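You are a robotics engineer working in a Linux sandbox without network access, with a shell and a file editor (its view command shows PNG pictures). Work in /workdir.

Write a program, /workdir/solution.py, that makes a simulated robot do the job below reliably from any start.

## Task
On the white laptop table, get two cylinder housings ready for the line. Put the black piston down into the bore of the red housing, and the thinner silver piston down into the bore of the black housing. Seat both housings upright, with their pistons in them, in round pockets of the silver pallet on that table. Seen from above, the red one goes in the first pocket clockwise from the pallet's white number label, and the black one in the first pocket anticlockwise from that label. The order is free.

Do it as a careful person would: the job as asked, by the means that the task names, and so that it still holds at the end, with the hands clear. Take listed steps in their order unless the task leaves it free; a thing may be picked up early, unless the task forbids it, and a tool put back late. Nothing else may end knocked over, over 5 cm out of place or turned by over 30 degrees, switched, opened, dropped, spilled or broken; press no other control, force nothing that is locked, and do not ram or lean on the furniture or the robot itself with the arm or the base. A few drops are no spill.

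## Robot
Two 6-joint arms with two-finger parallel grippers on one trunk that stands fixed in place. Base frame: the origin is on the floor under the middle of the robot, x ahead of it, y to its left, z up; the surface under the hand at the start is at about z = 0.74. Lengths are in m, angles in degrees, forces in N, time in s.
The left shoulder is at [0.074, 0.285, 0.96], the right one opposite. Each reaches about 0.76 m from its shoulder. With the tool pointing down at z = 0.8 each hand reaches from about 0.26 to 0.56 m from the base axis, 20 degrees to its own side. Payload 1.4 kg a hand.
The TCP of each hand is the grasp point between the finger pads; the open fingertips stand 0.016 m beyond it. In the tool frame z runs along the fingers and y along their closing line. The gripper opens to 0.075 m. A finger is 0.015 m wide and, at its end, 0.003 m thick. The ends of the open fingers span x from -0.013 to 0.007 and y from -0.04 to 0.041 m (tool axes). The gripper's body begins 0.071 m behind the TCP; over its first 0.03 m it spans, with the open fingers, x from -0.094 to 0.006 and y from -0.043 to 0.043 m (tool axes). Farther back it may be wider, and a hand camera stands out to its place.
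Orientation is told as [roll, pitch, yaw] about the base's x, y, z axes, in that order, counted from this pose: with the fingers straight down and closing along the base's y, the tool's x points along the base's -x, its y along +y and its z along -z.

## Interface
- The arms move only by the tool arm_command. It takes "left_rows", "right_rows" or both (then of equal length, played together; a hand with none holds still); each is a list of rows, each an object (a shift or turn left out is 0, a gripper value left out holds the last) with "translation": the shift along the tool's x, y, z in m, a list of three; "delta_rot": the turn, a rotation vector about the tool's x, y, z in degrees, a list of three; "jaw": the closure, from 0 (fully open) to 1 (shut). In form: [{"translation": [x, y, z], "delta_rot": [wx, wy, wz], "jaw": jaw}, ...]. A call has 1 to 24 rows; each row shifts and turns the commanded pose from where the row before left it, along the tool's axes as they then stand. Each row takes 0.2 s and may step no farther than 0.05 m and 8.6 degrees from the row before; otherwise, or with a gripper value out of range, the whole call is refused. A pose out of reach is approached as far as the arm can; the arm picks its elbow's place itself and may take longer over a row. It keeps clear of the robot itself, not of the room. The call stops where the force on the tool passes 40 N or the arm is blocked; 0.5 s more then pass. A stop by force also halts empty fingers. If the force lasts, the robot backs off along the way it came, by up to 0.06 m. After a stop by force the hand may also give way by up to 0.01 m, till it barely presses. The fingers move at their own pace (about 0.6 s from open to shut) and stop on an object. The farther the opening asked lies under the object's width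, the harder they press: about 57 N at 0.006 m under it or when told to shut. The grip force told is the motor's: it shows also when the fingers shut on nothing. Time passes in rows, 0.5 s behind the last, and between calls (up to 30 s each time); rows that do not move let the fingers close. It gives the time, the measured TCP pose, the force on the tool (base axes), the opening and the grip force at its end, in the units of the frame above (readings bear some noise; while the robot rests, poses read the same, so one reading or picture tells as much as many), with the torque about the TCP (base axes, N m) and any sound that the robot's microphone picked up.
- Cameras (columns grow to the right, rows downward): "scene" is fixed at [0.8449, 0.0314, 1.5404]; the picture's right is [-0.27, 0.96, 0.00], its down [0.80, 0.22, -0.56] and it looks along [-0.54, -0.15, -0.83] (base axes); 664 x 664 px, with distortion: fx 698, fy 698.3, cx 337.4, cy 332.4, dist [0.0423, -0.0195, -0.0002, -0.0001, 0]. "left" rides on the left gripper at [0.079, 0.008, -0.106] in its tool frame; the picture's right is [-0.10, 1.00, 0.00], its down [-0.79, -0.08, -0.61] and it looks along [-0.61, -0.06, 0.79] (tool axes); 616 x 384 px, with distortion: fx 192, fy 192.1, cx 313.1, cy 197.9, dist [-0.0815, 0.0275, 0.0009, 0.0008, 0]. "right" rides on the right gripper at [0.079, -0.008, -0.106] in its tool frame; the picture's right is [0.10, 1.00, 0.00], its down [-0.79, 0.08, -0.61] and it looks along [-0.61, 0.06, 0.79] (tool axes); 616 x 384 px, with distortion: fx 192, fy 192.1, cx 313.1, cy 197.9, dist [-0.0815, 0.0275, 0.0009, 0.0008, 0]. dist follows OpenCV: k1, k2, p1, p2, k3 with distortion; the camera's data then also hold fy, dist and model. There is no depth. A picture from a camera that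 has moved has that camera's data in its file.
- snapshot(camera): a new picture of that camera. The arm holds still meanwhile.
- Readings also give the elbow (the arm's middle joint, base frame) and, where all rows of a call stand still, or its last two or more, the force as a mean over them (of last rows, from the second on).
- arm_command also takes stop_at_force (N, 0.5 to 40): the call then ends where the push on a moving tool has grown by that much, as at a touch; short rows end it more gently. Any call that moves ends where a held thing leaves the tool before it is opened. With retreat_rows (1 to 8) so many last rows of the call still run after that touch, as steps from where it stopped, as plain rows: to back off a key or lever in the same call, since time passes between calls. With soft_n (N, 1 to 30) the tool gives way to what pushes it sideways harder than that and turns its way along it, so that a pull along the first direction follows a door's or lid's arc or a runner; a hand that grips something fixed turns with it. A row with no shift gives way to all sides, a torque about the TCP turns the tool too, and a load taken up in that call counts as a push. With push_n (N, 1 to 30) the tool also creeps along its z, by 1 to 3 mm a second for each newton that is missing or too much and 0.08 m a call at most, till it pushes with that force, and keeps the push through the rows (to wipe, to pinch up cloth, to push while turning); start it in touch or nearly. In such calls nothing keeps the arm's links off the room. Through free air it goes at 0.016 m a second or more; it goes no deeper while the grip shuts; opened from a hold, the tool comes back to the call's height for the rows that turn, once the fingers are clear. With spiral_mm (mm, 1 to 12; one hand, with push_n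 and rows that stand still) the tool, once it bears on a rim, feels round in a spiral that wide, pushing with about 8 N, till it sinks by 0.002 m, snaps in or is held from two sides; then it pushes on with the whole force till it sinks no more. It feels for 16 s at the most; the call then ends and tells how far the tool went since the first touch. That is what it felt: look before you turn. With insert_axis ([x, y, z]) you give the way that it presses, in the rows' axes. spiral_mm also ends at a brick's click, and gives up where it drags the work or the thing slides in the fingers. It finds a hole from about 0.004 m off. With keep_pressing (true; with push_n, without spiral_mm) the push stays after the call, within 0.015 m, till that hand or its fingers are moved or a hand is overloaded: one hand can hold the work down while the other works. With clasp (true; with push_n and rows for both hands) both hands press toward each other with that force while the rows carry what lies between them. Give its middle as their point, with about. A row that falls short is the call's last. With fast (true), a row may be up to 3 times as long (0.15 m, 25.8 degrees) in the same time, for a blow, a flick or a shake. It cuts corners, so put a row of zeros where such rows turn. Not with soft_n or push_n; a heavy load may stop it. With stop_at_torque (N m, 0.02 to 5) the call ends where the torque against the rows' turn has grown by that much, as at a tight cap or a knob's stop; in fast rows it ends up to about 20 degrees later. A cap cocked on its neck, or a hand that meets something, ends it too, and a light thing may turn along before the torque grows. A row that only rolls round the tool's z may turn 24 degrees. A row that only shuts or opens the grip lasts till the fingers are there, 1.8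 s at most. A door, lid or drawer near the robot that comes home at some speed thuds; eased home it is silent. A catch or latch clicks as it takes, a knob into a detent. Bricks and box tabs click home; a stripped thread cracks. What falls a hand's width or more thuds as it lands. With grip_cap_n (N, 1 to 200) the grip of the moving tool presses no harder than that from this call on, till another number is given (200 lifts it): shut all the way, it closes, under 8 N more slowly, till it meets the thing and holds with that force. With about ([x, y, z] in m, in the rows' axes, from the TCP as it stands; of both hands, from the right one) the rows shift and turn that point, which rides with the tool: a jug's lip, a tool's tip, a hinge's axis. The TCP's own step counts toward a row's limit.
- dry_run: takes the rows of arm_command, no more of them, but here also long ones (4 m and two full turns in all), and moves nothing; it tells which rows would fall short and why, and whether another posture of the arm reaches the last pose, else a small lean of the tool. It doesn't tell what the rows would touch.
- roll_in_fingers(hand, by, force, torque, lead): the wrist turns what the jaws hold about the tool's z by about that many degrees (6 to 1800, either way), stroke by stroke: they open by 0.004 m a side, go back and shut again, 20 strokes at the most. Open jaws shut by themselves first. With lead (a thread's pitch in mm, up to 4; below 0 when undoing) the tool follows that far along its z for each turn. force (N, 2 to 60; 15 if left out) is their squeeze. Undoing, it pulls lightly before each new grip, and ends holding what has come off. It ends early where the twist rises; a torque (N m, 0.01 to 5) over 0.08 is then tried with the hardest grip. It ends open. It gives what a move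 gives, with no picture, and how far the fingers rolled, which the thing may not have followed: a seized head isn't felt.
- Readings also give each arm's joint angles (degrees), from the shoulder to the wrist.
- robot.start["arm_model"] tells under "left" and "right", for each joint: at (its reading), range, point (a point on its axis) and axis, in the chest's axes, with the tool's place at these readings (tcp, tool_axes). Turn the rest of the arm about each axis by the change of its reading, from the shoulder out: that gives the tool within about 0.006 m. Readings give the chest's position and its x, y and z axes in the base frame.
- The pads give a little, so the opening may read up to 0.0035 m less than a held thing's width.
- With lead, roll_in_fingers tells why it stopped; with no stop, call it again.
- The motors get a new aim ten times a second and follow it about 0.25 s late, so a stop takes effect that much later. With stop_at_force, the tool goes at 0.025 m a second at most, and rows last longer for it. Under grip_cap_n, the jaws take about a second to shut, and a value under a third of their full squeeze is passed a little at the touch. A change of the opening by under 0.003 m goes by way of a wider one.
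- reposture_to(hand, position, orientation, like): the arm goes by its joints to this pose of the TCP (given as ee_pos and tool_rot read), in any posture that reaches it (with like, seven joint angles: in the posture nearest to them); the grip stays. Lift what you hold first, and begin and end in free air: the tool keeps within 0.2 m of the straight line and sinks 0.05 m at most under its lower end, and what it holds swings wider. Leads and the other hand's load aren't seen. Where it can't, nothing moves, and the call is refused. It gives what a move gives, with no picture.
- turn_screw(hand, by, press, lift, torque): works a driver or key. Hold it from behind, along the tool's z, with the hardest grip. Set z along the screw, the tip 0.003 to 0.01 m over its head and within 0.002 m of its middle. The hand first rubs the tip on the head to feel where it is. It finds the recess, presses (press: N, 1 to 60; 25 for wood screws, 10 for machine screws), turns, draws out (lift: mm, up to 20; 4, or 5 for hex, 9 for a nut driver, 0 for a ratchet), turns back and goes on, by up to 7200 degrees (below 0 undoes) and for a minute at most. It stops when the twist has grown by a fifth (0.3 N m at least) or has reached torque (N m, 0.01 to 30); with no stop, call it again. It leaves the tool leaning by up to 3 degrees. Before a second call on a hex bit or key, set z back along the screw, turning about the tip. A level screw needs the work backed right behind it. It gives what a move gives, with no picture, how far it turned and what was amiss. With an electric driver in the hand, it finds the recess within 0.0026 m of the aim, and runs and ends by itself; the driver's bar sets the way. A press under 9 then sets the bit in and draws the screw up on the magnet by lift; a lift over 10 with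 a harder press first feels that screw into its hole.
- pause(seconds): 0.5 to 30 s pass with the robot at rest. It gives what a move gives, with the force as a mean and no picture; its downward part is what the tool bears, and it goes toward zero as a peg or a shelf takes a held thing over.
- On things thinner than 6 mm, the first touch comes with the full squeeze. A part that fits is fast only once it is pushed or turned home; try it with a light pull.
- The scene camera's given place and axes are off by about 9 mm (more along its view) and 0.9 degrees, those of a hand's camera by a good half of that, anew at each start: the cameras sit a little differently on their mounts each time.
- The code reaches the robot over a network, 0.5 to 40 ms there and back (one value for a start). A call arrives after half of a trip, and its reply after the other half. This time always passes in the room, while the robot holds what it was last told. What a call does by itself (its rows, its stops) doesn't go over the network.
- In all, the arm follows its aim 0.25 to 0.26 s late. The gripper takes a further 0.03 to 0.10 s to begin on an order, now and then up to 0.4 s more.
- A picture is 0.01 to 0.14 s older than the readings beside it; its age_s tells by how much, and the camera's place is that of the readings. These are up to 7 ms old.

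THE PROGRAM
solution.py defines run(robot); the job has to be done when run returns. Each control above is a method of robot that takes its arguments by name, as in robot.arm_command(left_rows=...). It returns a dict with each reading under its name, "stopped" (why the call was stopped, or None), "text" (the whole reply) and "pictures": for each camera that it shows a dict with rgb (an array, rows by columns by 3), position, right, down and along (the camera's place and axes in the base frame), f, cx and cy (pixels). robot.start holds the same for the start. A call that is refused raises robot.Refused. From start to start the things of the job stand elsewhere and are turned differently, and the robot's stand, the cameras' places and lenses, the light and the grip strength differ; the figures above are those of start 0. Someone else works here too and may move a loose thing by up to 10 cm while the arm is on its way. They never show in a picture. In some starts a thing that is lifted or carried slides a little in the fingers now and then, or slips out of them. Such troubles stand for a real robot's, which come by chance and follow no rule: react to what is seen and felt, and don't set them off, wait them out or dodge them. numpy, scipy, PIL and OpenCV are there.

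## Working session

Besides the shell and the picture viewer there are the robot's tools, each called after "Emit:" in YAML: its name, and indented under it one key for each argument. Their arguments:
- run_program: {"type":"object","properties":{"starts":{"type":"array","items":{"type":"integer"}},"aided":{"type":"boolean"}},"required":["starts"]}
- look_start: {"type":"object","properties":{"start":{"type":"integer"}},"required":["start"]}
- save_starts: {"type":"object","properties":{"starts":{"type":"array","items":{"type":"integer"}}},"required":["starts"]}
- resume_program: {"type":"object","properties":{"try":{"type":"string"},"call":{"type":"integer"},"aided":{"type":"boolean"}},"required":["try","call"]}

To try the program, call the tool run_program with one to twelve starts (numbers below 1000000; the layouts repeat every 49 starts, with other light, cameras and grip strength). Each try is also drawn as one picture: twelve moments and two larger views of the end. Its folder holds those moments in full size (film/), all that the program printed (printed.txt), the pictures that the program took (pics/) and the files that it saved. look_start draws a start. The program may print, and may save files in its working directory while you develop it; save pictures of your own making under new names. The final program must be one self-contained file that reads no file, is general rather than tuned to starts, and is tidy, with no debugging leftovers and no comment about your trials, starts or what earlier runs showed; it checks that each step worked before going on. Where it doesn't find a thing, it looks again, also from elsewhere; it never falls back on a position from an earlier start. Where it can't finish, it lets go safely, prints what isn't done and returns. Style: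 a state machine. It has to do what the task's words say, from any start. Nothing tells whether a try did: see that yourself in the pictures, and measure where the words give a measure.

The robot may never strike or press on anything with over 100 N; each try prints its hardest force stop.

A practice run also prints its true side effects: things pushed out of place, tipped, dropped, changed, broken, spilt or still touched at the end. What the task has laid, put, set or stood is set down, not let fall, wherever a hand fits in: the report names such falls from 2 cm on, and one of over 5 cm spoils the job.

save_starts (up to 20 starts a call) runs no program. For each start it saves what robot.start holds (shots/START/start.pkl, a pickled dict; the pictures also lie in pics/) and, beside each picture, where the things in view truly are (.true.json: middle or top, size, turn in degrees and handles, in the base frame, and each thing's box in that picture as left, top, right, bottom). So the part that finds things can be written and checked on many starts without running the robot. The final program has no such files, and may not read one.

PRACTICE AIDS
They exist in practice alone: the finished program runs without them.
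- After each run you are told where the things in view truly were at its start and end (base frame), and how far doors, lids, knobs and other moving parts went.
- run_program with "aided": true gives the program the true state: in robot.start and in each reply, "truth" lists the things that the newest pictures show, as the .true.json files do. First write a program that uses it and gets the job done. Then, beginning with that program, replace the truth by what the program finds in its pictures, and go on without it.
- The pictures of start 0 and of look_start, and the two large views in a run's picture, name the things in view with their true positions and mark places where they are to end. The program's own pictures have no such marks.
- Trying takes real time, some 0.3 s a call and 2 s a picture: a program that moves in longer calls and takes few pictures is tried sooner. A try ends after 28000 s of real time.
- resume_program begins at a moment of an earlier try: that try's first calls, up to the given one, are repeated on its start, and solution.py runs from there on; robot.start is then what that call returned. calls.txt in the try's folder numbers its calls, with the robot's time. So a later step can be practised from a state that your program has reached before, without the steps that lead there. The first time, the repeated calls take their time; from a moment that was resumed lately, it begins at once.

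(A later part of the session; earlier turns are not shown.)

```bash
cd /workdir/dev; awk '/^ *[0-9.]+ c[0-9]+/{t=$1} t>=385&&t<=470' ../runs/033_start189/log.txt | cut -c1-220; cat v3.py; cat v1.py
```

```text
 387.3 c137 choose silver piston r w74.9 q[-29. -26.  95.  70.   1.   0.] cpu200
 387.3 c137 approach silver piston r w74.9 q[-29. -26.  95.  70.   1.   0.] cpu215
    grasp cost 3.3 lean 35 skew 0 far [ 0.  0. 60.] at [ 519.9 -367.   740. ] tilt 0
    look 40 right
      fit silver piston x1 merit 0.71 sup 0.44 seen 1.00 ev 22 z 738.0 tilt 0.7
      fit silver piston x1 merit 0.71 sup 0.44 seen 1.00 ev 22 z 738.0 tilt 0.7
      fit silver piston x48 merit 0.70 sup 0.36 seen 1.00 ev 13 z 741.2 tilt 20.8
    correct sup 0.44 ev 22 dev [2.1] offs [ 1.5  0.1 -0.7 -2.2  1.8  2.2 -6.1 14.1]
    part True moved [ 5.2 -1.8  0. ] tilt 0
      fit silver housing x1 merit 1.20 sup 0.55 seen 1.00 ev 48 z 735.0 tilt 1.2
    look 41 right
      fit silver piston x1 merit 0.71 sup 0.45 seen 1.00 ev 24 z 737.5 tilt 1.5
    correct sup 0.45 ev 24 dev [2.7] offs [ 1.4 -0.2 -0.6 -2.2  1.8  2.2 -6.2 14.8]
    part True moved [2.5 3.  0. ] tilt 0
    look 42 right
      fit silver piston x1 merit 0.62 sup 0.40 seen 1.00 ev 19 z 740.2 tilt 2.2
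    part True moved [ 0.3 -0.2  0. ] tilt 0
 428.8 c147 grip silver piston r w24.1 q[-19.  52.  80.  42. -36. -77.] cpu217
    grasp error (tool) [ 0.6 -1.2 -0.8]
 431.6 c150 lift silver piston r w7.0 q[-19.  52.  80.  42. -36. -77.] cpu217
    look 43 right
    hold [11.   0.3 29.3] lean 34.4 change [0.4 0.3 0. ] -0.8   
 433.9 c153 carry silver piston r w7.0 q[-19.  46.  77.  51. -36. -77.] cpu217
 444.5 c155 align silver piston r w7.0 q[39. 51. 70. 13. -3. -3.] cpu217
    look 44 right
    hold [11.2  0.4 29.3] lean 35.1 change [ 0.1  0.1 -0.1] 0.7  est [ 1.9  0.4 62.8] t13 TRUE [ 0. -2. 62.] t11
    correct sup 0.63 ev 82 dev [-1.3  0.1 -0.2] offs [ 1.5  0.5 -0.7 -2.6  1.9  2.2 -6.  13.9]
    pallet True moved [ 0.9  2.2 -0.2]
    housing True [-1.4 -0.8 -0.3] tilt 0.4
    look 45 right
    hold [11.1  0.3 29. ] lean 35.4 change [-0.1 -0.1 -0.2] 0.3  est [ 2.  -0.4 45.3] t13 TRUE [ 0. -1. 45.] t12
    correct sup 0.58 ev 73 dev [-0.8 -0.2 -0.3] offs [ 1.4  0.6 -0.8 -2.6  1.9  1.9 -6.9 14.7]
    pallet True moved [ 1.5 -1.2 -0. ]
    housing True [-1.2 -0.5 -0.4] tilt 0.3
    before nudge [ 5.  -0.9  8.4]
    finger height 13.6
 458.6 c164 land silver piston r w7.0 q[39. 53. 71. 10. -2. -2.] cpu221
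    slide cost 2.4 tilt -14 off [ 7.1 -0.1 10.8] droop [ 0.1  0.2 -0.9  0.4  0.1  0.2]
    pressed to [ 8.2 -0.8 -1.6] [-0.7, -0.7, 2.3]
 460.4 c165 slide silver piston r w7.0 q[39. 54. 71.  7. -2. -2.] cpu221
    pressed to [-0.6 -1.3 -8.4] [4.4, 4.1, -0.9]
    pressed to [ 5.1 -1.3 -2.5] [-6.8, -5.4, 1.9]
 468.3 c170 inspect silver piston r w12.1 q[39. 60. 48. 33. -2. -2.] cpu221
    look 46 right
    correct sup 0.57 ev 72 dev [-0.   0.   0.2] offs [ 1.3  0.5 -0.7 -2.5  1.8  2.  -6.9 14.9]
    pallet True moved [-1.8  0.3  0.2]
      fit black housing x7 merit 0.49 sup 0.28 seen 1.00 ev 7 z 776.7 tilt 9.2
    seating 0.90 TRUE [ 1.  0. 12.] t0
    housing True [ 0.2 -0.1 -0.1] tilt 0.1
    piston False (array([ 1., -1.,  7.]), 11.4) TRUE [-4. -5. 28.] t47
    look 47 right
    correct sup 0.57 ev 75 dev [ 0.2 -0.1 -0.1] offs [ 1.3  0.5 -0.7 -2.5  1.8  1.9 -6.9 14.8]
    pallet True moved [ 0.2 -0.7  0. ]
      fit black housing x7 merit 0.48 sup 0.29 seen 1.00 ev 8 z 776.0 tilt 10.2
    seating 0.89 TRUE [ 1.  0. 12.] t0
    housing True [ 0.2 -0.1 -0.1] tilt 0.1
    piston False (array([ 1., -1.,  7.]), 6.7) TRUE [-4. -5. 28.] t47
    look 48 right
    correct sup 0.64 ev 94 dev [ 0.2  0.1 -0. ] offs [ 1.3  0.5 -0.7 -2.5  1.7  1.9 -7.1 15.1]
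    pallet True moved [ 1.4 -1.4 -0.1]
      fit black housing x7 merit 0.49 sup 0.27 seen 1.00 ev 6 z 778.8 tilt 7.3
    seating -0.50 TRUE [ 1.  0. 12.] t0
    housing True [ 0.  -0.2 -0.1] tilt 0.1
    piston False (array([-1. ,  0.5,  7. ]), 12.4) TRUE [-4. -5. 28.] t47
    short by 10 [ 0.2  0.5  0.9 -0.5  0.5  0.4]
    look 49 right
    correct sup 0.53 ev 69 dev [-0.1 -0.6  0.4] offs [ 0.9  0.2 -0.4 -2.1  1.4  1.5 -8.8 17.2]
    pallet True moved [-2.4 -0.4  0.3]
      fit black housing x7 merit 0.49 sup 0.42 seen 1.00 ev 19 z 776.4 tilt 1.2
    seating 0.64 TRUE [ 1.  0. 12.] t0
    housing True [-0.4 -0.2 -0.1] tilt 0.1
    piston False (array([-1.,  1.,  3.]), 5.4) TRUE [-4. -5. 28.] t47
    PRINT the silver piston is not seated
# v3.py run:look:part[:half] ... zoom on where a part truly is (plain picture)
from viz import *
import sys
ims=[];lab=[]
for a in sys.argv[1:]:
    run,n,*w=a.split(':');L=looks(run);e=L[int(n)];A,W,v=restore(e)
    part={'r':RED_HOUSING,'b':BLACK_HOUSING,'s':SILVER_HOUSING,'bp':BLACK_PISTON,'sp':SILVER_PISTON}[w[0]]
    t=None
    for k in sorted(range(len(L)),key=lambda k:abs(k-int(n))):
        t=true_part(L[k],part)
        if t: break
    c=np.array(t['centre']);uv=v.project(c);half=(float(w[1]) if len(w)>1 else .06)*v.scale(c)
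    z=300/(2*half);lo=uv-half
    im=cv2.warpAffine(v.rgb,np.float32([[z,0,-lo[0]*z],[0,z,-lo[1]*z]]),(300,300),flags=cv2.INTER_CUBIC).clip(0,255)
    im=(255*(im/255)**.7).astype(np.uint8)
    ims.append(im[::-1,::-1].copy());lab.append(a[9:]+' '+e['state'][:4]+(' seen' if k==int(n) else ''))
    print(a,np.round(c*1000),k)
montage(ims,4,'/tmp/a.png',lab)
# v1.py run:look:part ... zoom on a part
from viz import *
import sys
ims=[];lab=[]
for a in sys.argv[1:]:
    run,n,*w=a.split(':');e=looks(run)[int(n)];A,W,v=restore(e)
    part={'r':RED_HOUSING,'b':BLACK_HOUSING,'s':SILVER_HOUSING,'bp':BLACK_PISTON,'sp':SILVER_PISTON}[w[0]] if w else NAMED[e['part']]
    pose=W.parts.get(part) if part in W.parts else A.tool@e['hold'] if e['hold'] is not None else W.seat(part)
    c=part.middle(pose);uv=v.project(c);half=.04*v.scale(c)
    im=show(v,[(RodEnd(SILVER_PISTON),pose@frame(-9*Z))],size=300,box=(*uv,half))
    ims.append(im[::-1,::-1]);lab.append(a[4:]+' '+e['state'][:4])
montage(ims,4,'/tmp/a.png',lab)
```

```bash
cd /workdir/dev; awk '/^ *[0-9.]+ c[0-9]+/{t=$1} t>=55&&t<=106' ../runs/033_start191/log.txt | cut -c1-220; cat src/60_plan.py
```

```text
  55.3 c14 choose black housing r w75.0 q[ 50.  53.  56.  56.   1. -13.] cpu40
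  55.3 c14 approach black housing r w75.0 q[ 50.  53.  56.  56.   1. -13.] cpu55
    grasp cost 1.9 lean 30 skew 0 far [ -8.9 -14.2  57.6] at [ 413.6 -143.4  746.6] tilt 19
    look 4 right
      fit black housing x1 merit 1.00 sup 0.68 seen 1.00 ev 52 z 742.6 tilt 19.0
      fit black housing x1 merit 0.96 sup 0.61 seen 1.00 ev 45 z 742.0 tilt 17.3
      fit black housing x48 merit 1.01 sup 0.69 seen 1.00 ev 53 z 742.7 tilt 19.0
    correct sup 0.68 ev 52 dev [3.9] offs [-1.  -0.3  0.  -0.9 -0.9 -3.9  5.4 -8.4]
    part True moved [ 0.1  0.4 -0. ] tilt 19
    look 5 right
      fit black housing x1 merit 0.93 sup 0.58 seen 1.00 ev 41 z 746.0 tilt 19.7
    correct sup 0.58 ev 41 dev [0.7] offs [-1.  -0.4  0.1 -1.  -0.9 -3.8  5.7 -8.4]
    part True moved [-0.1  1.7  0.1] tilt 20
    look 6 right
      fit black housing x1 merit 0.91 sup 0.55 seen 1.00 ev 39 z 747.3 tilt 20.8
    correct sup 0.55 ev 39 dev [-0.2] offs [-1.  -0.4  0.1 -1.  -0.9 -3.8  5.6 -8.4]
    part True moved [-1.7  2.   0.3] tilt 21
  84.4 c24 grip black housing r w56.1 q[ 24.  27. 127.   3.   8.  61.] cpu58
    grasp error (tool) [ 0.8 -0.6  1. ]
  88.6 c28 lift black housing r w38.9 q[ 24.  27. 127.   2.   8.  61.] cpu58
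    look 7 right
    hold [ 5.8  0.  22.5] lean 23.8 change [0. 0. 0.] 0.0 KEPT  
  90.9 c31 carry black housing r w38.9 q[ 22.  16. 127.  14.   7.  58.] cpu58
  90.9 c31 put_aside black housing r w38.9 q[ 22.  16. 127.  14.   7.  58.] cpu58
    PRINT put_aside: something holds the arm back
  94.8 c32 recover black housing r w38.9 q[ 14.  30. 112.  21.  -4.   5.] cpu59
    anchored None
    PRINT recover: something holds the arm back
  97.1 c34 recover black housing r w38.9 q[ 14.  29. 113.  20.  -3.  10.] cpu59
    anchored None
    short by 23 [-0.5 -0.7 -0.3 -2.8  3.3 -1. ]
    anchored None
 101.3 c38 carry black housing r w38.9 q[ 15.  19. 120.  18.   0.  14.] cpu59
    short by 17 [ 0.2  1.5 -0.4  1.6 -1.5  0.6]
# ---------------------------------------------------------------- planning
# A hold is the pose of a held part in the tool frame. The pads keep the part's axis in their plane, so a
# hold has one angle, its lean: how far the fingers lean from the vertical when the part is upright.

OPENING = {"housing": 56 * MM, "piston": 24 * MM}
RELEASE = {"housing": 56 * MM, "piston": 12 * MM}                   # wider, fingers in a bore would grip it from inside
FINGERTIP_Z = 16 * MM
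FAR, NEAR, AT_PART = range(3)                                       # the stops on the way to a grasp
STAND_OFFS = np.array([60, 28, 0]) * MM

# Spheres (x, y, z, radius in mm) that fill a finger, with y counted outward from its pad, and the hand.
FINGER_SPHERES = np.array(
    [(x, size, z, size) for xs, z, size in (((-1, 5), 14.5, 1.7), ((-7, -1, 4.5), 8, 2.3), ((-16, -6, 4), 0, 2.8),
                                            ((-25, -11, 3), -11, 4), ((-35, -16, 2), -24, 5.5), ((-49, -24, 0), -39, 8),
                                            ((-84, -62, -32, -2), -57, 11)) for x in xs]) * MM
HAND_SPHERES = np.array(
    [(x, y, -77, 11) for x in (-83, -63, -43, -23, -3) for y in (-33, -11, 11, 33) if abs(y) > 20 or abs(x + 43) > 30]
    + [(x, y, z, 3) for x in (-91, 4) for y in (-40, 40) for z in (-73, -84)]
    + [(-44, 0, z, 31) for z in (-105, -130)] + [(-80, 0, -96, 17)] + [(x, 0, -124, 7) for x in range(0, 75, 15)]) * MM
CAMERA_SPHERE = np.array([0, 0, -18, 19]) * MM

# A part goes into its hole tilted: it lands short of the hole and slides toward its low edge till that edge
# finds the far wall. Each step gives its foot's place ahead of and above the pocket's floor or the bore's mouth,
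# and the share of the tilt. From the landing on they aim beyond what the part can reach, so the soft arm presses.
SLIDES = {"housing": np.array([(-7, 14, 1), (-7, 1, 1), (0, -1, 1), (7, -2, 1), (3, -5, 0)]) * [MM, MM, 1],
          "piston": np.array([(-6, 10, 1), (-6, -3, 1), (1, -6, 1), (4, -10, 1), (0.5, -10, 0.35)]) * [MM, MM, 1]}
SLIDE_TILTS = {"housing": {8: 0, -8: 8}, "piston": {20: 0, 12: 0.3, 28: 0.3, -14: 1.5}}       # degrees: cost
SKEWS = {"housing": np.radians([0, 8]), "piston": np.radians([0, 8, 16, 25, 35, 45])}
CLEAR_OF_DISC = np.radians([-80, 125])                              # at other leans the pads meet a piston's disc first
DETOUR_COST = 6.0
# The ranges of a bent grasp: the tool's azimuth, lean and roll; where the pads meet the part, across and from their
# tips; the slant of the first draw back; and the shift and the turn of the second.
BENT_GRASP = np.r_[np.radians([(-200, 200), (0, 75), (-200, 200)]), np.array([(-7, 3), (3, 6)]) * MM,
                   np.radians([(-80, 80)]), np.array([(-70, 70), (-70, 70), (0, 70)]) * MM, np.radians([(-25, 25)] * 3)]
HARD_GRASP, RISKY_GRASP, HOPELESS_GRASP = 6.0, 20.0, 60.0           # costs
# The open fingers straddle the top of the laptop's lid. The far pad draws it forward and the near fingertip pushes
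# it back: for each way, the point of the tool and the point of the lid that touch.
LID_TOUCHES = {-1: np.array([(0, 37.5, -14), (0, 245, 7)]) * MM, 1: np.array([(0, -37.5, 16), (0, 228, -5)]) * MM}
LID_PLAY = 4 * DEG                                                  # how far short of the lid the fingers come and go


def skew_cost(part, skew):
    return (skew / (12 * DEG if part.kind == "piston" else 9 * DEG)) ** 2


def lean_of(axes_in_tool):
    return np.arctan2(-axes_in_tool[..., 0], -axes_in_tool[..., 2])


def hold_with(origin, lean):
    return frame(origin, tool_axes(0, lean, 0).T)


def squared_up(part, hold):
    """The hold as the closed pads make it: centred between them, with the part's axis in their plane."""
    turned = hold_with(np.zeros(3), lean_of(hold[:3, 2]))
    return shifted(turned, carry(hold, part.grip_point) * [1, 0, 1] - carry(turned, part.grip_point))


def finger_height(hold):
    """How far the fingertips stay above the foot of a held part."""
    return carry(inverse(hold), Fingers.corners)[:, 2].min()


def load_spheres(part, hold):
    """Spheres that fill a held part, in the tool frame."""
    size = 4 * MM
    around = (part.radius - size) * heading(np.arange(8) * 45 * DEG)
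    levels = (size,) if part.kind == "piston" else (size, part.height - size)
    points = np.vstack([around + z * Z for z in levels])
    return np.c_[carry(hold, points), np.full(len(points), size)]


@dataclass
class Grasp:
    cost: float
    stops: np.ndarray           # poses of the tool on the way in, counted from the part's grip point

    @property
    def axes(self):
        return self.stops[..., AT_PART, :3, :3]

    def tool(self, part, pose, stop=AT_PART):
        return shifted(self.stops[..., stop, :, :], carry(pose, part.grip_point))


@dataclass
class Slide:
    cost: float
    spin: float                 # bearing of the hand
    plane: float                # bearing of the plane in which the arm bends
    tilt: float

    def tool(self, hold, target, step):
        ahead, up, share = step
        origin = target + np.asarray(np.sign(self.tilt) * ahead)[..., None] * heading(self.plane) + up * Z
        axes = turns(Z, self.plane) @ turns(Y, share * self.tilt) @ turns(Z, self.spin - self.plane)
        return frame(origin, axes) @ inverse(hold)

    def progress(self, foot, target):
        """How far a part's foot is ahead of and above the target."""
        return np.sign(self.tilt) * (foot - target) @ heading(self.plane), (foot - target)[2]


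@dataclass
class SetDown:
    cost: float
    pose: np.ndarray            # of the part as it touches the table


@dataclass
class Stroke:
    axes: np.ndarray            # of the tool in the cell's frame, while the lid is upright
    on_tool: np.ndarray
    on_lid: np.ndarray

    def tool(self, cell, angle, clear=0.0):
        """The tool's pose for an angle of the lid, with which it turns a little; `clear` draws it back."""
        axes = turns(X, 0.3 * (angle - 90 * DEG)) @ self.axes
        touch = carry(Laptop(angle).lid, self.on_lid)
        return cell @ frame(touch - np.einsum("...ij,...j", axes, self.on_tool + clear * Z), axes)

    def angle(self, cell, tool):
        """The angle of the lid if the finger bears on it."""
        touch = carry(inverse(cell) @ tool, self.on_tool) - Laptop.hinge
        return bearing(touch[1:]) - bearing(self.on_lid[1:])


class Planner:
    """Chooses poses and ways for one arm that keep clear of all that the world holds."""

    def __init__(self, arm, world):
        self.arm, self.world = arm, world

    def strain(self, postures, opening, margins, without=(), load=np.zeros((0, 4)), near_lid=False):
        """Cost of postures for coming near things and joint limits; infinite where they touch or are out of reach.

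        `margins` are the gaps wished for at the fingers with their load, and at the rest of the arm.
        """
        costs = joint_strain(postures - self.arm.offsets[:6])
        for stop in self.arm.stopped_at:
            costs += 4 * np.nan_to_num(np.exp(-0.5 * (length(postures - stop) / (8 * DEG)) ** 2))
        valid = np.isfinite(costs)
        links = link_frames(self.arm.base, postures[valid])
        fingers = [(FINGER_SPHERES + [0, opening / 2, 0, 0]) * [1, side, 1, 1] for side in (-1, 1)]
        camera = np.r_[carry(self.arm.mount, CAMERA_SPHERE[:3]), CAMERA_SPHERE[3]]
        forearm = [(x, 0, FOREARM[2], 0.048) for x in np.linspace(0, FOREARM[0], 5)]
        wrist = [(0, 0, 0, 0.046)] + [(WRIST_LINK, 0, z, 0.036) for z in (0, 0.03, 0.058)]
        groups = [(links[-1], np.vstack([*fingers, load]), margins[0]),
                  (links[-1], np.vstack([HAND_SPHERES, camera]), margins[1]),
                  (links[2], np.array(forearm), margins[1]), (links[3], np.array(wrist), margins[1])]
        solids = [TABLE, *self.world.obstacles(without)] + [self.world.lid_zone()] * (not near_lid)
        lack = np.zeros((len(solids), valid.sum()))
        for (origins, axes), spheres, wished in groups:
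            middle = spheres[:, :3].mean(0)
            size = (length(spheres[:, :3] - middle) + spheres[:, 3]).max()
            for solid, worst in zip(solids, lack):
                near = solid.distance(origins + axes @ middle) < size + wished
                gaps = solid.distance(origins[near, None] + spheres[:, :3] @ axes[near].swapaxes(1, 2)) - spheres[:, 3]
                worst[near] = np.maximum(worst[near], 1 - gaps.min(1) / wished)
        costs[valid] += np.sum(3 * lack ** 2 + 30 * (lack - 0.7).clip(0) + 1000 * (lack - 1).clip(0), 0)
        return costs

    def close_strain(self, tools, opening, most=25, **options):
        """The strain of tool poses for work close to things, with a preference for a straight wrist."""
        postures = solve_joints(self.arm.base, tools)
        costs = self.strain(postures, opening, (8 * MM, 20 * MM), **options)
        costs += np.nan_to_num(0.5 * postures[..., WRIST_YAW] ** 2 + 0.15 * postures[..., ROLL] ** 2)
        return np.where(costs < most, costs, np.inf)

    def way(self, goal, margin, load):
        """Postures from here to a goal, or None. Where the direct way is narrow, the arm is lifted at the shoulder."""
        start, best = self.arm.joints, None
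        strain = functools.partial(self.strain, opening=self.arm.width, margins=(margin, margin + 10 * MM), load=load)
        least = max(60, 1.2 * strain(start[None])[0])
        for lift in np.outer([0, 20, 40, 60], np.eye(6)[SHOULDER]) * DEG:
            corners = [start, start - lift, goal - lift, goal] if lift.any() else [start, goal]
            postures, worst = self.way_through(corners, strain)
            if worst < least:
                best, least = postures, worst - 3
            if least < 8:
                break
        return best

    def way_through(self, corners, strain):
        """The straight way in joint angles through postures, raised or drawn in where need be; and its worst strain."""
        arm = self.arm
        stretches = [arm.rows_to(start, end, 0.55) for start, end in zip(corners, corners[1:])]
        line = np.vstack([corners[0], *stretches, corners[-1]])
        rises = np.array([0, 10, 20, 32, 46, 62, 80, 100, 125, 155, 190, 230]) * MM
        pulls = np.array([0, 20, 45, 80, 125]) * MM
        shifts = rises[:, None, None] * Z - pulls[:, None] * heading(line[:, SWING])[:, None, None]
        tools = shifted(tool_pose(arm.base, line)[:, None, None], shifts)
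        postures = solve_joints(arm.base, tools)
        postures[:, 0, 0] = line
        costs = strain(postures)
        costs[[0, -1], 0, 0] = 0
        nodes, edges = np.arange(costs.size).reshape(costs.shape), []
        for step in itertools.product((0, 1), (-1, 0, 1), (-1, 0, 1)):
            here, there = (tuple(slice(max(sign * d, 0), n + min(sign * d, 0)) for d, n in zip(step, costs.shape))
                           for sign in (-1, 1))
            distance = length(tools[there][..., :3, 3] - tools[here][..., :3, 3]) + 0.01
            weight = distance * (1 + costs[here] + costs[there])
            edges.append(np.stack([weight, nodes[here], nodes[there]]).reshape(3, -1))
        weights, starts, ends = np.hstack(edges)[:, np.isfinite(np.hstack(edges)[0])]
        graph = sparse.csr_matrix((weights, (starts.astype(int), ends.astype(int))), (costs.size,) * 2)
        before, route = dijkstra(graph, indices=0, return_predecessors=True)[1], [nodes[-1, 0, 0]]
        while route[-1] > 0:
            route.append(before[route[-1]])
        if route[-1] < 0:
            return None, np.inf
        return list(postures.reshape(-1, 6)[route[-2::-1]]), costs.flat[route].max()

    def viewpoint(self, target, distance, lean, roll, side, margin, load):
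        """A posture from which the hand's camera sees a place from about this distance, or None.

        `side` is how far the hand is wished to point aside from the line from the shoulder to the place.
        """
        arm = self.arm
        rolls = [0] if len(load) else span(60 * DEG, 30 * DEG)
        aside, leans, rolled, farther = grid(span(90 * DEG, 15 * DEG), np.arange(-20, 51, 5) * DEG, rolls,
                                             [1, 1.2, 1.5, 1.9]).T
        axes = tool_axes(bearing(target - arm.base) + aside, leans, roll + rolled)
        sights = (axes @ unit(np.array([-0.33, 0, 1]))) * distance * farther[:, None]
        postures = solve_joints(arm.base, frame(target - sights - axes @ arm.mount[:3, 3], axes))
        costs = self.strain(postures, arm.width, (margin, margin), load=load)
        costs += (aside - side) ** 2 + 3 * (leans - lean) ** 2 + 3 * rolled ** 2 + 2 * (farther - 1)
        costs += 12 * screened(self.world.obstacles(), target - sights, target)
        return postures[costs.argmin()] if costs.min() < 16 else None

    def slide(self, part, hold):
        """The best way to slide a part that is held so into its place, or None."""
        target = self.entry(part)
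        aside, tilts = grid(span(100 * DEG, 10 * DEG), list(SLIDE_TILTS[part.kind])).T
        spins = bearing(target - self.arm.base) + aside
        upright = solve_joints(self.arm.base, frame(target, turns(Z, spins)) @ inverse(hold), stretch=True)
        planes = np.nan_to_num(upright[:, SWING])
        slides, steps = Slide(0, spins, planes, tilts * DEG), SLIDES[part.kind]
        sunk = steps[-1] * [0, part.kind == "piston", 1]
        without = [part, self.world.housing_for.get(part)]
        costs = np.max([self.close_strain(slides.tool(hold, target, step), OPENING[part.kind], without=without)
                        for step in (steps[0] + [0, 0.02, 0], steps[0], steps[0] + [0.015, -0.009, 0], sunk)], 0)
        lean = lean_of(hold[:3, 2]) - tilts * DEG
        costs += [SLIDE_TILTS[part.kind][tilt] for tilt in tilts] + 2 * (lean - 15 * DEG) ** 2 + 0.5 * aside ** 2
        costs += (min(lean_of(hold[:3, 2]) / DEG + 8, 0) / 6) ** 2      # the camera would look along the part's axis
        best = costs.argmin()
        return Slide(costs[best], spins[best], planes[best], tilts[best] * DEG) if np.isfinite(costs[best]) else None

    def entry(self, part):
        """The place from which the steps of a part's slide are counted."""
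        seat = self.world.seat(part)[:3, 3]
        return seat if part.kind == "housing" else seat + (RED_HOUSING.height - BORE_FLOOR) * Z

    def free_spots(self, part):
        """A few places on the table, well within reach, where a part can be set down and taken again."""
        spots = carry(self.world.cell, grid(np.arange(0.06, 0.35, 0.02), np.arange(-0.06, 0.39, 0.02), [0.005]))
        gaps = np.min([solid.distance(spots) for solid in self.world.obstacles([part])], 0) - part.radius
        costs = 30 * (0.05 - gaps).clip(0) + 6 * np.abs(length((spots - self.arm.base)[:, :2]) - 0.41)
        chosen = []
        for spot in spots[np.argsort(costs)][np.sort(costs) < 1.5]:
            if all(length(spot - other) > 0.07 for other in chosen):
                chosen.append(spot)
        return chosen[:4]

    def set_down(self, part, hold):
        """The best way to put a held part on the table: so that it comes to stand upright, or else on its side."""
        lying = part.lying_tilt
        options = [(tilt * DEG, (tilt / 20) ** 2) for tilt in range(-30, 31, 10)]
        options += [(-lying, DETOUR_COST), (lying, DETOUR_COST)]
        poses, costs = [], []
        for rank, spot in enumerate(self.free_spots(part)):
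            for (tilt, cost), aside in itertools.product(options, span(150 * DEG, 30 * DEG)):
                axes = turn((bearing(spot - self.arm.base) + aside) * Z) @ turn(tilt * Y)
                poses.append(frame(part.resting(spot, axes[:, 2], TABLE_Z)[:3, 3], axes))
                costs.append(cost + 0.1 * rank + (abs(tilt) == lying) * abs(np.cos(aside)))
        if not poses:
            return None
        tools = np.array(poses) @ inverse(hold)
        costs += np.max([self.close_strain(shifted(tools, up * Z), OPENING[part.kind], without=[part])
                         for up in (0, 0.04)], 0)
        return SetDown(costs.min(), poses[costs.argmin()]) if np.isfinite(costs.min()) else None

    def stroke(self, start, goal):
        """The best way to swing the laptop's lid from one angle to another, or None."""
        way = np.sign(goal - start)
        along, leans, sides = grid(np.arange(-330, -20, 20) * MM, np.arange(15, 46, 3) * DEG, [-1, 1]).T
        on_tool, on_lid = LID_TOUCHES[way]
        strokes = Stroke(tool_axes(-90 * DEG, leans, sides * 90 * DEG), on_tool + np.outer(sides - 1, on_tool * Y),
                         on_lid + np.outer(along, X))
        tools = [strokes.tool(self.world.cell, angle, clear)
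                 for angle in np.linspace(start - way * LID_PLAY, goal, 5) for clear in (0, STAND_OFFS[FAR])]
        costs = self.close_strain(np.array(tools), FULL_OPEN, without=[Screen], near_lid=True).max(0) + 10 * leans ** 2
        best = costs.argmin()
        if np.isfinite(costs[best]):
            return Stroke(strokes.axes[best], strokes.on_tool[best], strokes.on_lid[best])
        return None

    def blindness(self, tools, place, opening):
        """For each pose of the tool, the share of a small thing at a place that the hand's camera would not see."""
        in_tool = (ball(place, 8 * MM) - tools[:, None, :3, 3]) @ tools[:, :3, :3]
        behind_things = screened(self.world.obstacles(), (tools @ self.arm.mount)[:, :3, 3], place)
        return np.maximum(behind_things, 1 - self.arm.would_show(in_tool, opening).mean(-1))

    def grasp_costs(self, part, grasps, most=25):
        """What each of an array of grasps costs at the part, on the way in, for a poor view and for being skew."""
        pose, opening = self.world.parts[part], OPENING[part.kind]
        strain = functools.partial(self.close_strain, most=most, without=[part], near_lid=True)
        costs = strain(grasps.tool(part, pose), opening)
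        if part.kind == "piston":
            costs[np.digitize(lean_of(pose[:3, 2] @ grasps.axes), CLEAR_OF_DISC) != 1] = np.inf
        left = np.isfinite(costs)
        if left.any():
            far, near, at_part = (grasps.tool(part, pose, stop)[left] for stop in (FAR, NEAR, AT_PART))
            way_in = np.array([between(at_part, near, 0.5), *(between(near, far, third / 3) for third in range(3))])
            costs[left] = (np.maximum(costs[left], strain(at_part, part.grip_width))
                           + 0.7 * strain(way_in, opening).max(0) + 0.3 * strain(far, opening, near_lid=False)
                           + 1.5 * self.blindness(near, part.middle(pose), opening)
                           + 12 * self.blindness(far, part.middle(pose), opening))
        for failed in self.world.failed_grips[part]:
            costs += 1.5 * np.exp(4 * (np.sum(grasps.axes * failed, (1, 2)) - 3))
        return costs + skew_cost(part, np.arcsin(grasps.axes[:, :, 1] @ pose[:3, 2]))

    def grasps(self, part, skew):
        """For each lean at which a part can be taken, the best straight grasp whose closing line is so skew to it."""
        pose, found = self.world.parts[part], {}
        aside, leans, skews = grid(span(175 * DEG, 7 * DEG), span(145 * DEG, 5 * DEG), sorted({-skew, skew})).T
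        spins = bearing(pose[:3, 3] - self.arm.base) + aside
        axes = upright_to(pose[:3, 2]) @ turns(Z, spins) @ turns(X, skews) @ tool_axes(0, leans, 0)
        downward = axes[:, 2, 2] < -0.45
        axes, leans = axes[downward, None], leans[downward]
        for (bite, shallow), slant in itertools.product(((6 * MM, 0), (3 * MM, 1.5)), (0, 3)):
            away = unit(Z - slant * axes[..., 2] - axes[..., 1] * axes[..., 2:, 1])
            stops = frame(STAND_OFFS[:, None] * away - axes[..., 2] * (FINGERTIP_Z - bite), axes)
            costs = self.grasp_costs(part, Grasp(0, stops)) + shallow + 0.07 * slant
            for index in np.flatnonzero(np.isfinite(costs)):
                if leans[index] not in found or costs[index] < found[leans[index]].cost:
                    found[leans[index]] = Grasp(costs[index], stops[index])
        return sorted(found.values(), key=lambda grasp: grasp.cost)

    def bent_grasps(self, part, choices):
        """The grasps and bent ways in that rows of choices, within BENT_GRASP, stand for; each with its cost."""
        azimuth, lean, roll, off_middle, bite, slant = choices[:, :6].T
        axes = tool_axes(azimuth, lean, roll)
        at_part = frame(-off_middle[:, None] * axes[..., 0] - (FINGERTIP_Z - bite)[:, None] * axes[..., 2], axes)
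        near = shifted(at_part, -STAND_OFFS[NEAR] * (axes @ turns(Y, slant))[..., 2])
        grasps = Grasp(0, np.stack([twisted(near, choices[:, 6:]), near, at_part], 1))
        costs = self.grasp_costs(part, grasps, np.inf)
        costs += 0.5 * (6 * MM - bite) / MM + (off_middle / (4 * MM)) ** 2 + np.sum(choices[:, 9:] ** 2, 1) / 0.3
        return replace(grasps, cost=costs)

    def bent_grasp(self, part, seed):
        """A grasp for a narrow place, found by scattering tries ever more closely round the best ones so far."""
        random, (low, high) = np.random.default_rng(seed), BENT_GRASP.T
        choices = random.uniform(low, high, (40000, len(low)))
        for spread in np.geomspace(0.15, 0.01, 30):
            grasps = self.bent_grasps(part, choices)
            order = np.argsort(grasps.cost)[:25]
            steps = random.normal(0, spread, (500, len(low))) * (high - low) * (random.random((500, len(low))) < 0.35)
            choices = np.r_[choices[order], (random.choice(choices[order], 500) + steps).clip(low, high)]
        return Grasp(grasps.cost[order[0]], grasps.stops[order[0]])

    def onward(self, part, hold, detour):
        """The better of sliding a held part into its place and setting it down for a new grip, or None."""
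        slide = self.slide(part, hold)
        if slide and slide.cost < detour:
            return slide
        down = self.set_down(part, hold)
        steps = [slide, down and replace(down, cost=down.cost + detour)]
        return min(filter(None, steps), key=lambda step: step.cost, default=None)

    def with_onward(self, part, grasp, detour):
        """The grasp with the cost of the best putting down that it allows added to its own."""
        pose = self.world.parts[part]
        step = self.onward(part, squared_up(part, inverse(grasp.tool(part, pose)) @ pose), detour)
        return replace(grasp, cost=grasp.cost + (step.cost if step else np.inf))

    def grasp(self, part, detour, bent_too):
        """The grasp that is best together with the putting down that it allows; of infinite cost if none will do."""
        best, by_cost = Grasp(np.inf, None), operator.attrgetter("cost")
        for skew in SKEWS[part.kind]:
            for grasp in self.grasps(part, skew) if skew_cost(part, skew) + 1 < best.cost else []:
                if grasp.cost < best.cost:
                    best = min(best, self.with_onward(part, grasp, detour), key=by_cost)
        if bent_too and best.cost > HARD_GRASP + detour:
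            grasp = min((self.bent_grasp(part, seed) for seed in range(3)), key=by_cost)
            if grasp.cost < HOPELESS_GRASP:
                best = min(best, self.with_onward(part, grasp, detour), key=by_cost)
        return best

    def still_suits(self, grasp, part, planned):
        """Whether a grasp that was planned for one pose of a part will do for the pose that it has now."""
        pose = self.world.parts[part]
        if length(pose[:3, 3] - planned[:3, 3]) > 20 * MM or angle_between(pose[:3, 2], planned[:3, 2]) > 6 * DEG:
            return False
        return self.grasp_costs(part, replace(grasp, stops=grasp.stops[None]), np.inf)[0] < grasp.cost + 3
```

```bash
cd /workdir/dev; python v3.py 033_start189:44:sp:0.045 033_start189:45:sp:0.045 033_start189:46:sp:0.04 033_start189:47:sp:0.04 033_start189:48:sp:0.04 033_start189:49:sp:0.04 033_start189:50:sp:0.04 033_start189:51:sp:0.04; sed -n 1,200p src/40_arm.py
```

```text
033_start189:44:sp:0.045 [530. 101. 839.] 44
033_start189:45:sp:0.045 [530. 102. 822.] 45
033_start189:46:sp:0.04 [526.  98. 805.] 46
033_start189:47:sp:0.04 [526.  98. 805.] 47
033_start189:48:sp:0.04 [526.  98. 805.] 48
033_start189:49:sp:0.04 [526.  98. 805.] 49
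033_start189:50:sp:0.04 [526.  98. 805.] 50
033_start189:51:sp:0.04 [526.  98. 805.] 51
# ---------------------------------------------------------------- one arm

FULL_OPEN = 0.075
GRIP_FORCE = 30
ROW_SHIFT, ROW_TURN, ROWS_A_CALL = 0.04, 8 * DEG, 24
STICTION = np.array([0.22, 0.7, 0.6, 0.4, 0.3, 0.25]) * DEG     # how far a joint trails its aim
OFFSET_DRIFT, DRIFT_SPAN = 1 * DEG, 50 * DEG                    # how much the offsets change, over how far a move
MOST_DROOP, MOST_SHORTFALL = 1.5 * DEG, 25 * MM                 # of a joint and of the tool, with nothing in the way
SWING, SHOULDER, WRIST_YAW, ROLL = 0, 1, 4, 5


class Interrupted(Exception):
    """A move ended early: the arm met something, fell short or lost what it held."""


class Arm:
    """Moves one arm and keeps an estimate of how its true pose differs from the readings.

    `offsets` holds what is to be added to the six joint readings and to the x and y of the shoulder, `doubt` their
    covariance. They change with the posture, so away from the last picture they fall back to their usual values.
    """

    def __init__(self, robot, side):
        self.robot, self.side = robot, side
        self.shoulder = np.array([*robot.start["arm_model"][side]["point"][0][:2], SHOULDER_Z])
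        self.take(robot.start)
        self.aim, self.droop = self.read.copy(), np.zeros(6)
        self.mount = inverse(tool_pose(self.shoulder, self.read)) @ camera_pose(robot.start["pictures"][side])
        self.offsets = np.zeros(8)
        self.doubt = np.diag([3 * DEG] * 6 + [0.015] * 2) ** 2
        self.usual_offsets, self.usual_doubt = self.offsets, self.doubt
        self.calibrated = False
        self.last_seen_at = self.read
        self.stopped_at = []

    def take(self, reply):
        roll, pitch, yaw = np.radians(reply[self.side + "_tool_rot"])
        rotation = turn(yaw * Z) @ turn(pitch * Y) @ turn(roll * X) @ TOOL_DOWN
        self.read = solve_joints(self.shoulder, frame(reply[self.side + "_ee_pos"], rotation), stretch=True)
        self.width, self.told_joints = reply[self.side + "_width"], list(reply[self.side + "_joint angles"])

    @property
    def base(self):
        return self.shoulder + [*self.offsets[6:], 0]

    @property
    def joints(self):
        return self.read + self.offsets[:6]

    @property
    def tool(self):
        return tool_pose(self.base, self.joints)

    def posture(self, tool):
        """Joint angles for a pose of the tool, or for the nearest that the stretched arm reaches."""
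        joints = solve_joints(self.base, tool, stretch=True)
        return np.clip(joints - self.offsets[:6], JOINT_LOW, JOINT_HIGH) + self.offsets[:6]

    def call(self, control, **arguments):
        try:
            reply = control(**arguments)
        except self.robot.Refused as refusal:
            raise Interrupted(str(refusal)) from refusal
        self.take(reply)
        if reply["stopped"] or "out of reach" in reply["text"]:
            self.aim = self.read
            self.stopped_at.append(self.joints)
            raise Interrupted(reply["stopped"] or "out of reach")

    def play(self, rows, **options):
        self.call(self.robot.arm_command, **{self.side + "_rows": rows}, **options)

    def anchor(self):
        """Command the tool's present pose outright. Rows count from the commanded pose, which a stop leaves unknown."""
        aim = np.clip(self.read + self.droop, JOINT_LOW, JOINT_HIGH)
        pose = tool_pose(self.shoulder, aim)
        angles = Rotation.from_matrix(pose[:3, :3] @ TOOL_DOWN.T).as_euler("xyz", degrees=True)
        self.call(self.robot.reposture_to, hand=self.side, position=pose[:3, 3].tolist(), orientation=angles.tolist(),
                  like=self.told_joints)
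        self.aim = aim

    def command(self, aims):
        """Play joint aims, one a row."""
        for first in range(0, len(aims), ROWS_A_CALL):
            batch = aims[first:first + ROWS_A_CALL]
            poses = [tool_pose(self.shoulder, aim) for aim in [self.aim, *batch]]
            steps = [inverse(before) @ after for before, after in zip(poses, poses[1:])]
            self.play([{"translation": step[:3, 3].tolist(), "delta_rot": (turn_of(step[:3, :3]) / DEG).tolist()}
                       for step in steps])
            self.aim = batch[-1]

    def rows_to(self, start, end, pace):
        """Joint aims on the straight line between two postures, in steps that a row may take."""
        for count in itertools.count(1):
            aims = np.linspace(start, end, count + 1)
            origins, axes = link_frames(self.shoulder, aims)[-1]
            cosines = (np.sum(axes[1:] * axes[:-1], (1, 2)) - 1) / 2
            if length(np.diff(origins, axis=0)).max() <= pace * ROW_SHIFT and cosines.min() >= np.cos(pace * ROW_TURN):
                return list(aims[1:])

    def travel(self, postures, pace, frozen=(), in_air=True):
        """Go through true postures, aiming past each by what the joints' friction holds back.

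        In free air, what is missing at the end tells how far the joints droop there.
        """
        aims, start = [self.aim], self.joints
        for before, posture in zip([start, *postures], postures):
            aim = posture - self.offsets[:6] + self.droop + STICTION * np.tanh((posture - before) / (0.15 * DEG))
            aim[list(frozen)] = (self.read + self.droop)[list(frozen)]
            aims += self.rows_to(aims[-1], aim, pace)
        self.command(aims[1:])
        if in_air:
            if length((tool_pose(self.base, postures[-1]) - self.tool)[:3, 3]) > MOST_SHORTFALL:
                self.stopped_at.append(self.joints)
                raise Interrupted("something holds the arm back")
            moved = np.abs(postures[-1] - start) > 0.5 * DEG
            self.droop = (self.droop + 0.6 * moved * (postures[-1] - self.joints)).clip(-MOST_DROOP, MOST_DROOP)

    def move(self, tool, pace=0.3, in_air=True):
        """Take the tool to a pose nearby on a straight line."""
        start = self.tool
        shares = np.linspace(0, 1, int(length((tool - start)[:3, 3]) / 0.015) + 2)[1:]
        self.travel([self.posture(between(start, tool, share)) for share in shares], pace, in_air=in_air)

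    def home_in(self, tool, tolerance):
        """Move to a pose nearby, and once or twice again if the tool comes to rest off it."""
        for _ in range(3):
            if length(tool[:3, 3] - self.tool[:3, 3]) > tolerance:
                self.move(tool, 0.25)

    def rise(self, height):
        self.move(shifted(self.tool, height * Z), in_air=False)

    def nudge(self, point, goal, direction):
        """Bring a point of the tool frame level with a goal along one direction, by shaking a single joint."""
        at_rest = self.read + self.droop
        for _ in range(4):
            place = carry(self.tool, point)
            error = (goal - place) @ direction
            if abs(error) < 0.4 * MM:
                break
            joint = WRIST_YAW if abs(error) < 4 * MM else SWING
            step = error / (jacobian(self.base, self.joints, place)[:3, joint] @ direction)
            at_rest[joint] = self.read[joint] + self.droop[joint] + step
            swings = np.sign(step) * STICTION[joint] * np.array([3, -2.6, 2.3, -1.9, 1.6, -1.2, 0])
            self.command(list(at_rest + np.outer(swings, np.eye(6)[joint])))

    def set_opening(self, opening):
        """Ease the joints' strain, so that nothing jerks, then move the fingers and wait for them."""
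        self.command(self.rows_to(self.aim, self.read + self.droop, 0.5))
        row = {"jaw": float(np.clip(1 - opening / FULL_OPEN, 0, 1))}
        for _ in range(5):
            before = self.width
            self.play([row], grip_cap_n=GRIP_FORCE)
            if abs(self.width - opening) < 1.5 * MM or abs(self.width - before) < 0.4 * MM:
                break

    def keep_calibration(self):
        self.usual_offsets, self.usual_doubt = self.offsets, self.doubt + np.diag([OFFSET_DRIFT] * 6 + [0, 0]) ** 2
        self.calibrated = True

    def look(self):
        picture = self.robot.snapshot(camera=self.side)["pictures"][self.side]
        moved = length((self.read - self.last_seen_at) * [1, 1, 1, 1, 1, 0.5]) + 2 * DEG
        if self.calibrated:
            kept = np.exp(-0.5 * (moved / DRIFT_SPAN) ** 2)
            self.offsets = kept * self.offsets + (1 - kept) * self.usual_offsets
            self.doubt = kept ** 2 * self.doubt + (1 - kept ** 2) * self.usual_doubt
        else:
            self.doubt = self.doubt + np.diag([OFFSET_DRIFT * moved / DRIFT_SPAN] * 6 + [0, 0]) ** 2
        self.last_seen_at = self.read
        view = View(picture, self.tool @ self.mount)
        Fingers(self.width).hide(view, self.tool)
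        return view

    def would_show(self, points, opening):
        """Whether points of the tool frame would be in the hand's picture, with the fingers at this opening."""
        view = View(self.robot.start["pictures"][self.side], self.mount)
        Fingers(opening).hide(view, frame())
        return view.shows(view.project(points), 12)

    def correct(self, view, fit, truth, known, noise):
        """Improve the offsets by a fit whose true pose is known in some components of its twist.

        The view is moved with the arm, and the fit's pose is returned as it then stands.
        """
        seen = inverse(view.pose) @ fit.pose
        slopes = np.c_[jacobian(self.base, self.joints, fit.pose[:3, 3]), np.eye(6, 2)][known]
        spread = slopes @ self.doubt @ slopes.T + (fit.covariance + np.diag(noise) ** 2)[np.ix_(known, known)]
        gain = self.doubt @ slopes.T @ np.linalg.inv(spread)
        self.offsets = self.offsets + gain @ twist_between(fit.pose, truth)[known]
        self.doubt = self.doubt - gain @ slopes @ self.doubt
        view.pose = self.tool @ self.mount
        return view.pose @ seen

    def find_mount(self, view):
        """Place the camera on the hand from where it sees the open fingers; whether they were clear."""
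        fingers, bare = Fingers(self.width), copy.copy(view)
        bare.pose, bare.hidden = self.mount, 0 * view.hidden
        shifts = grid(span(0.016, MM), span(0.016, MM), span(0.012, 3 * MM)) @ self.mount[:3, :3].T
```

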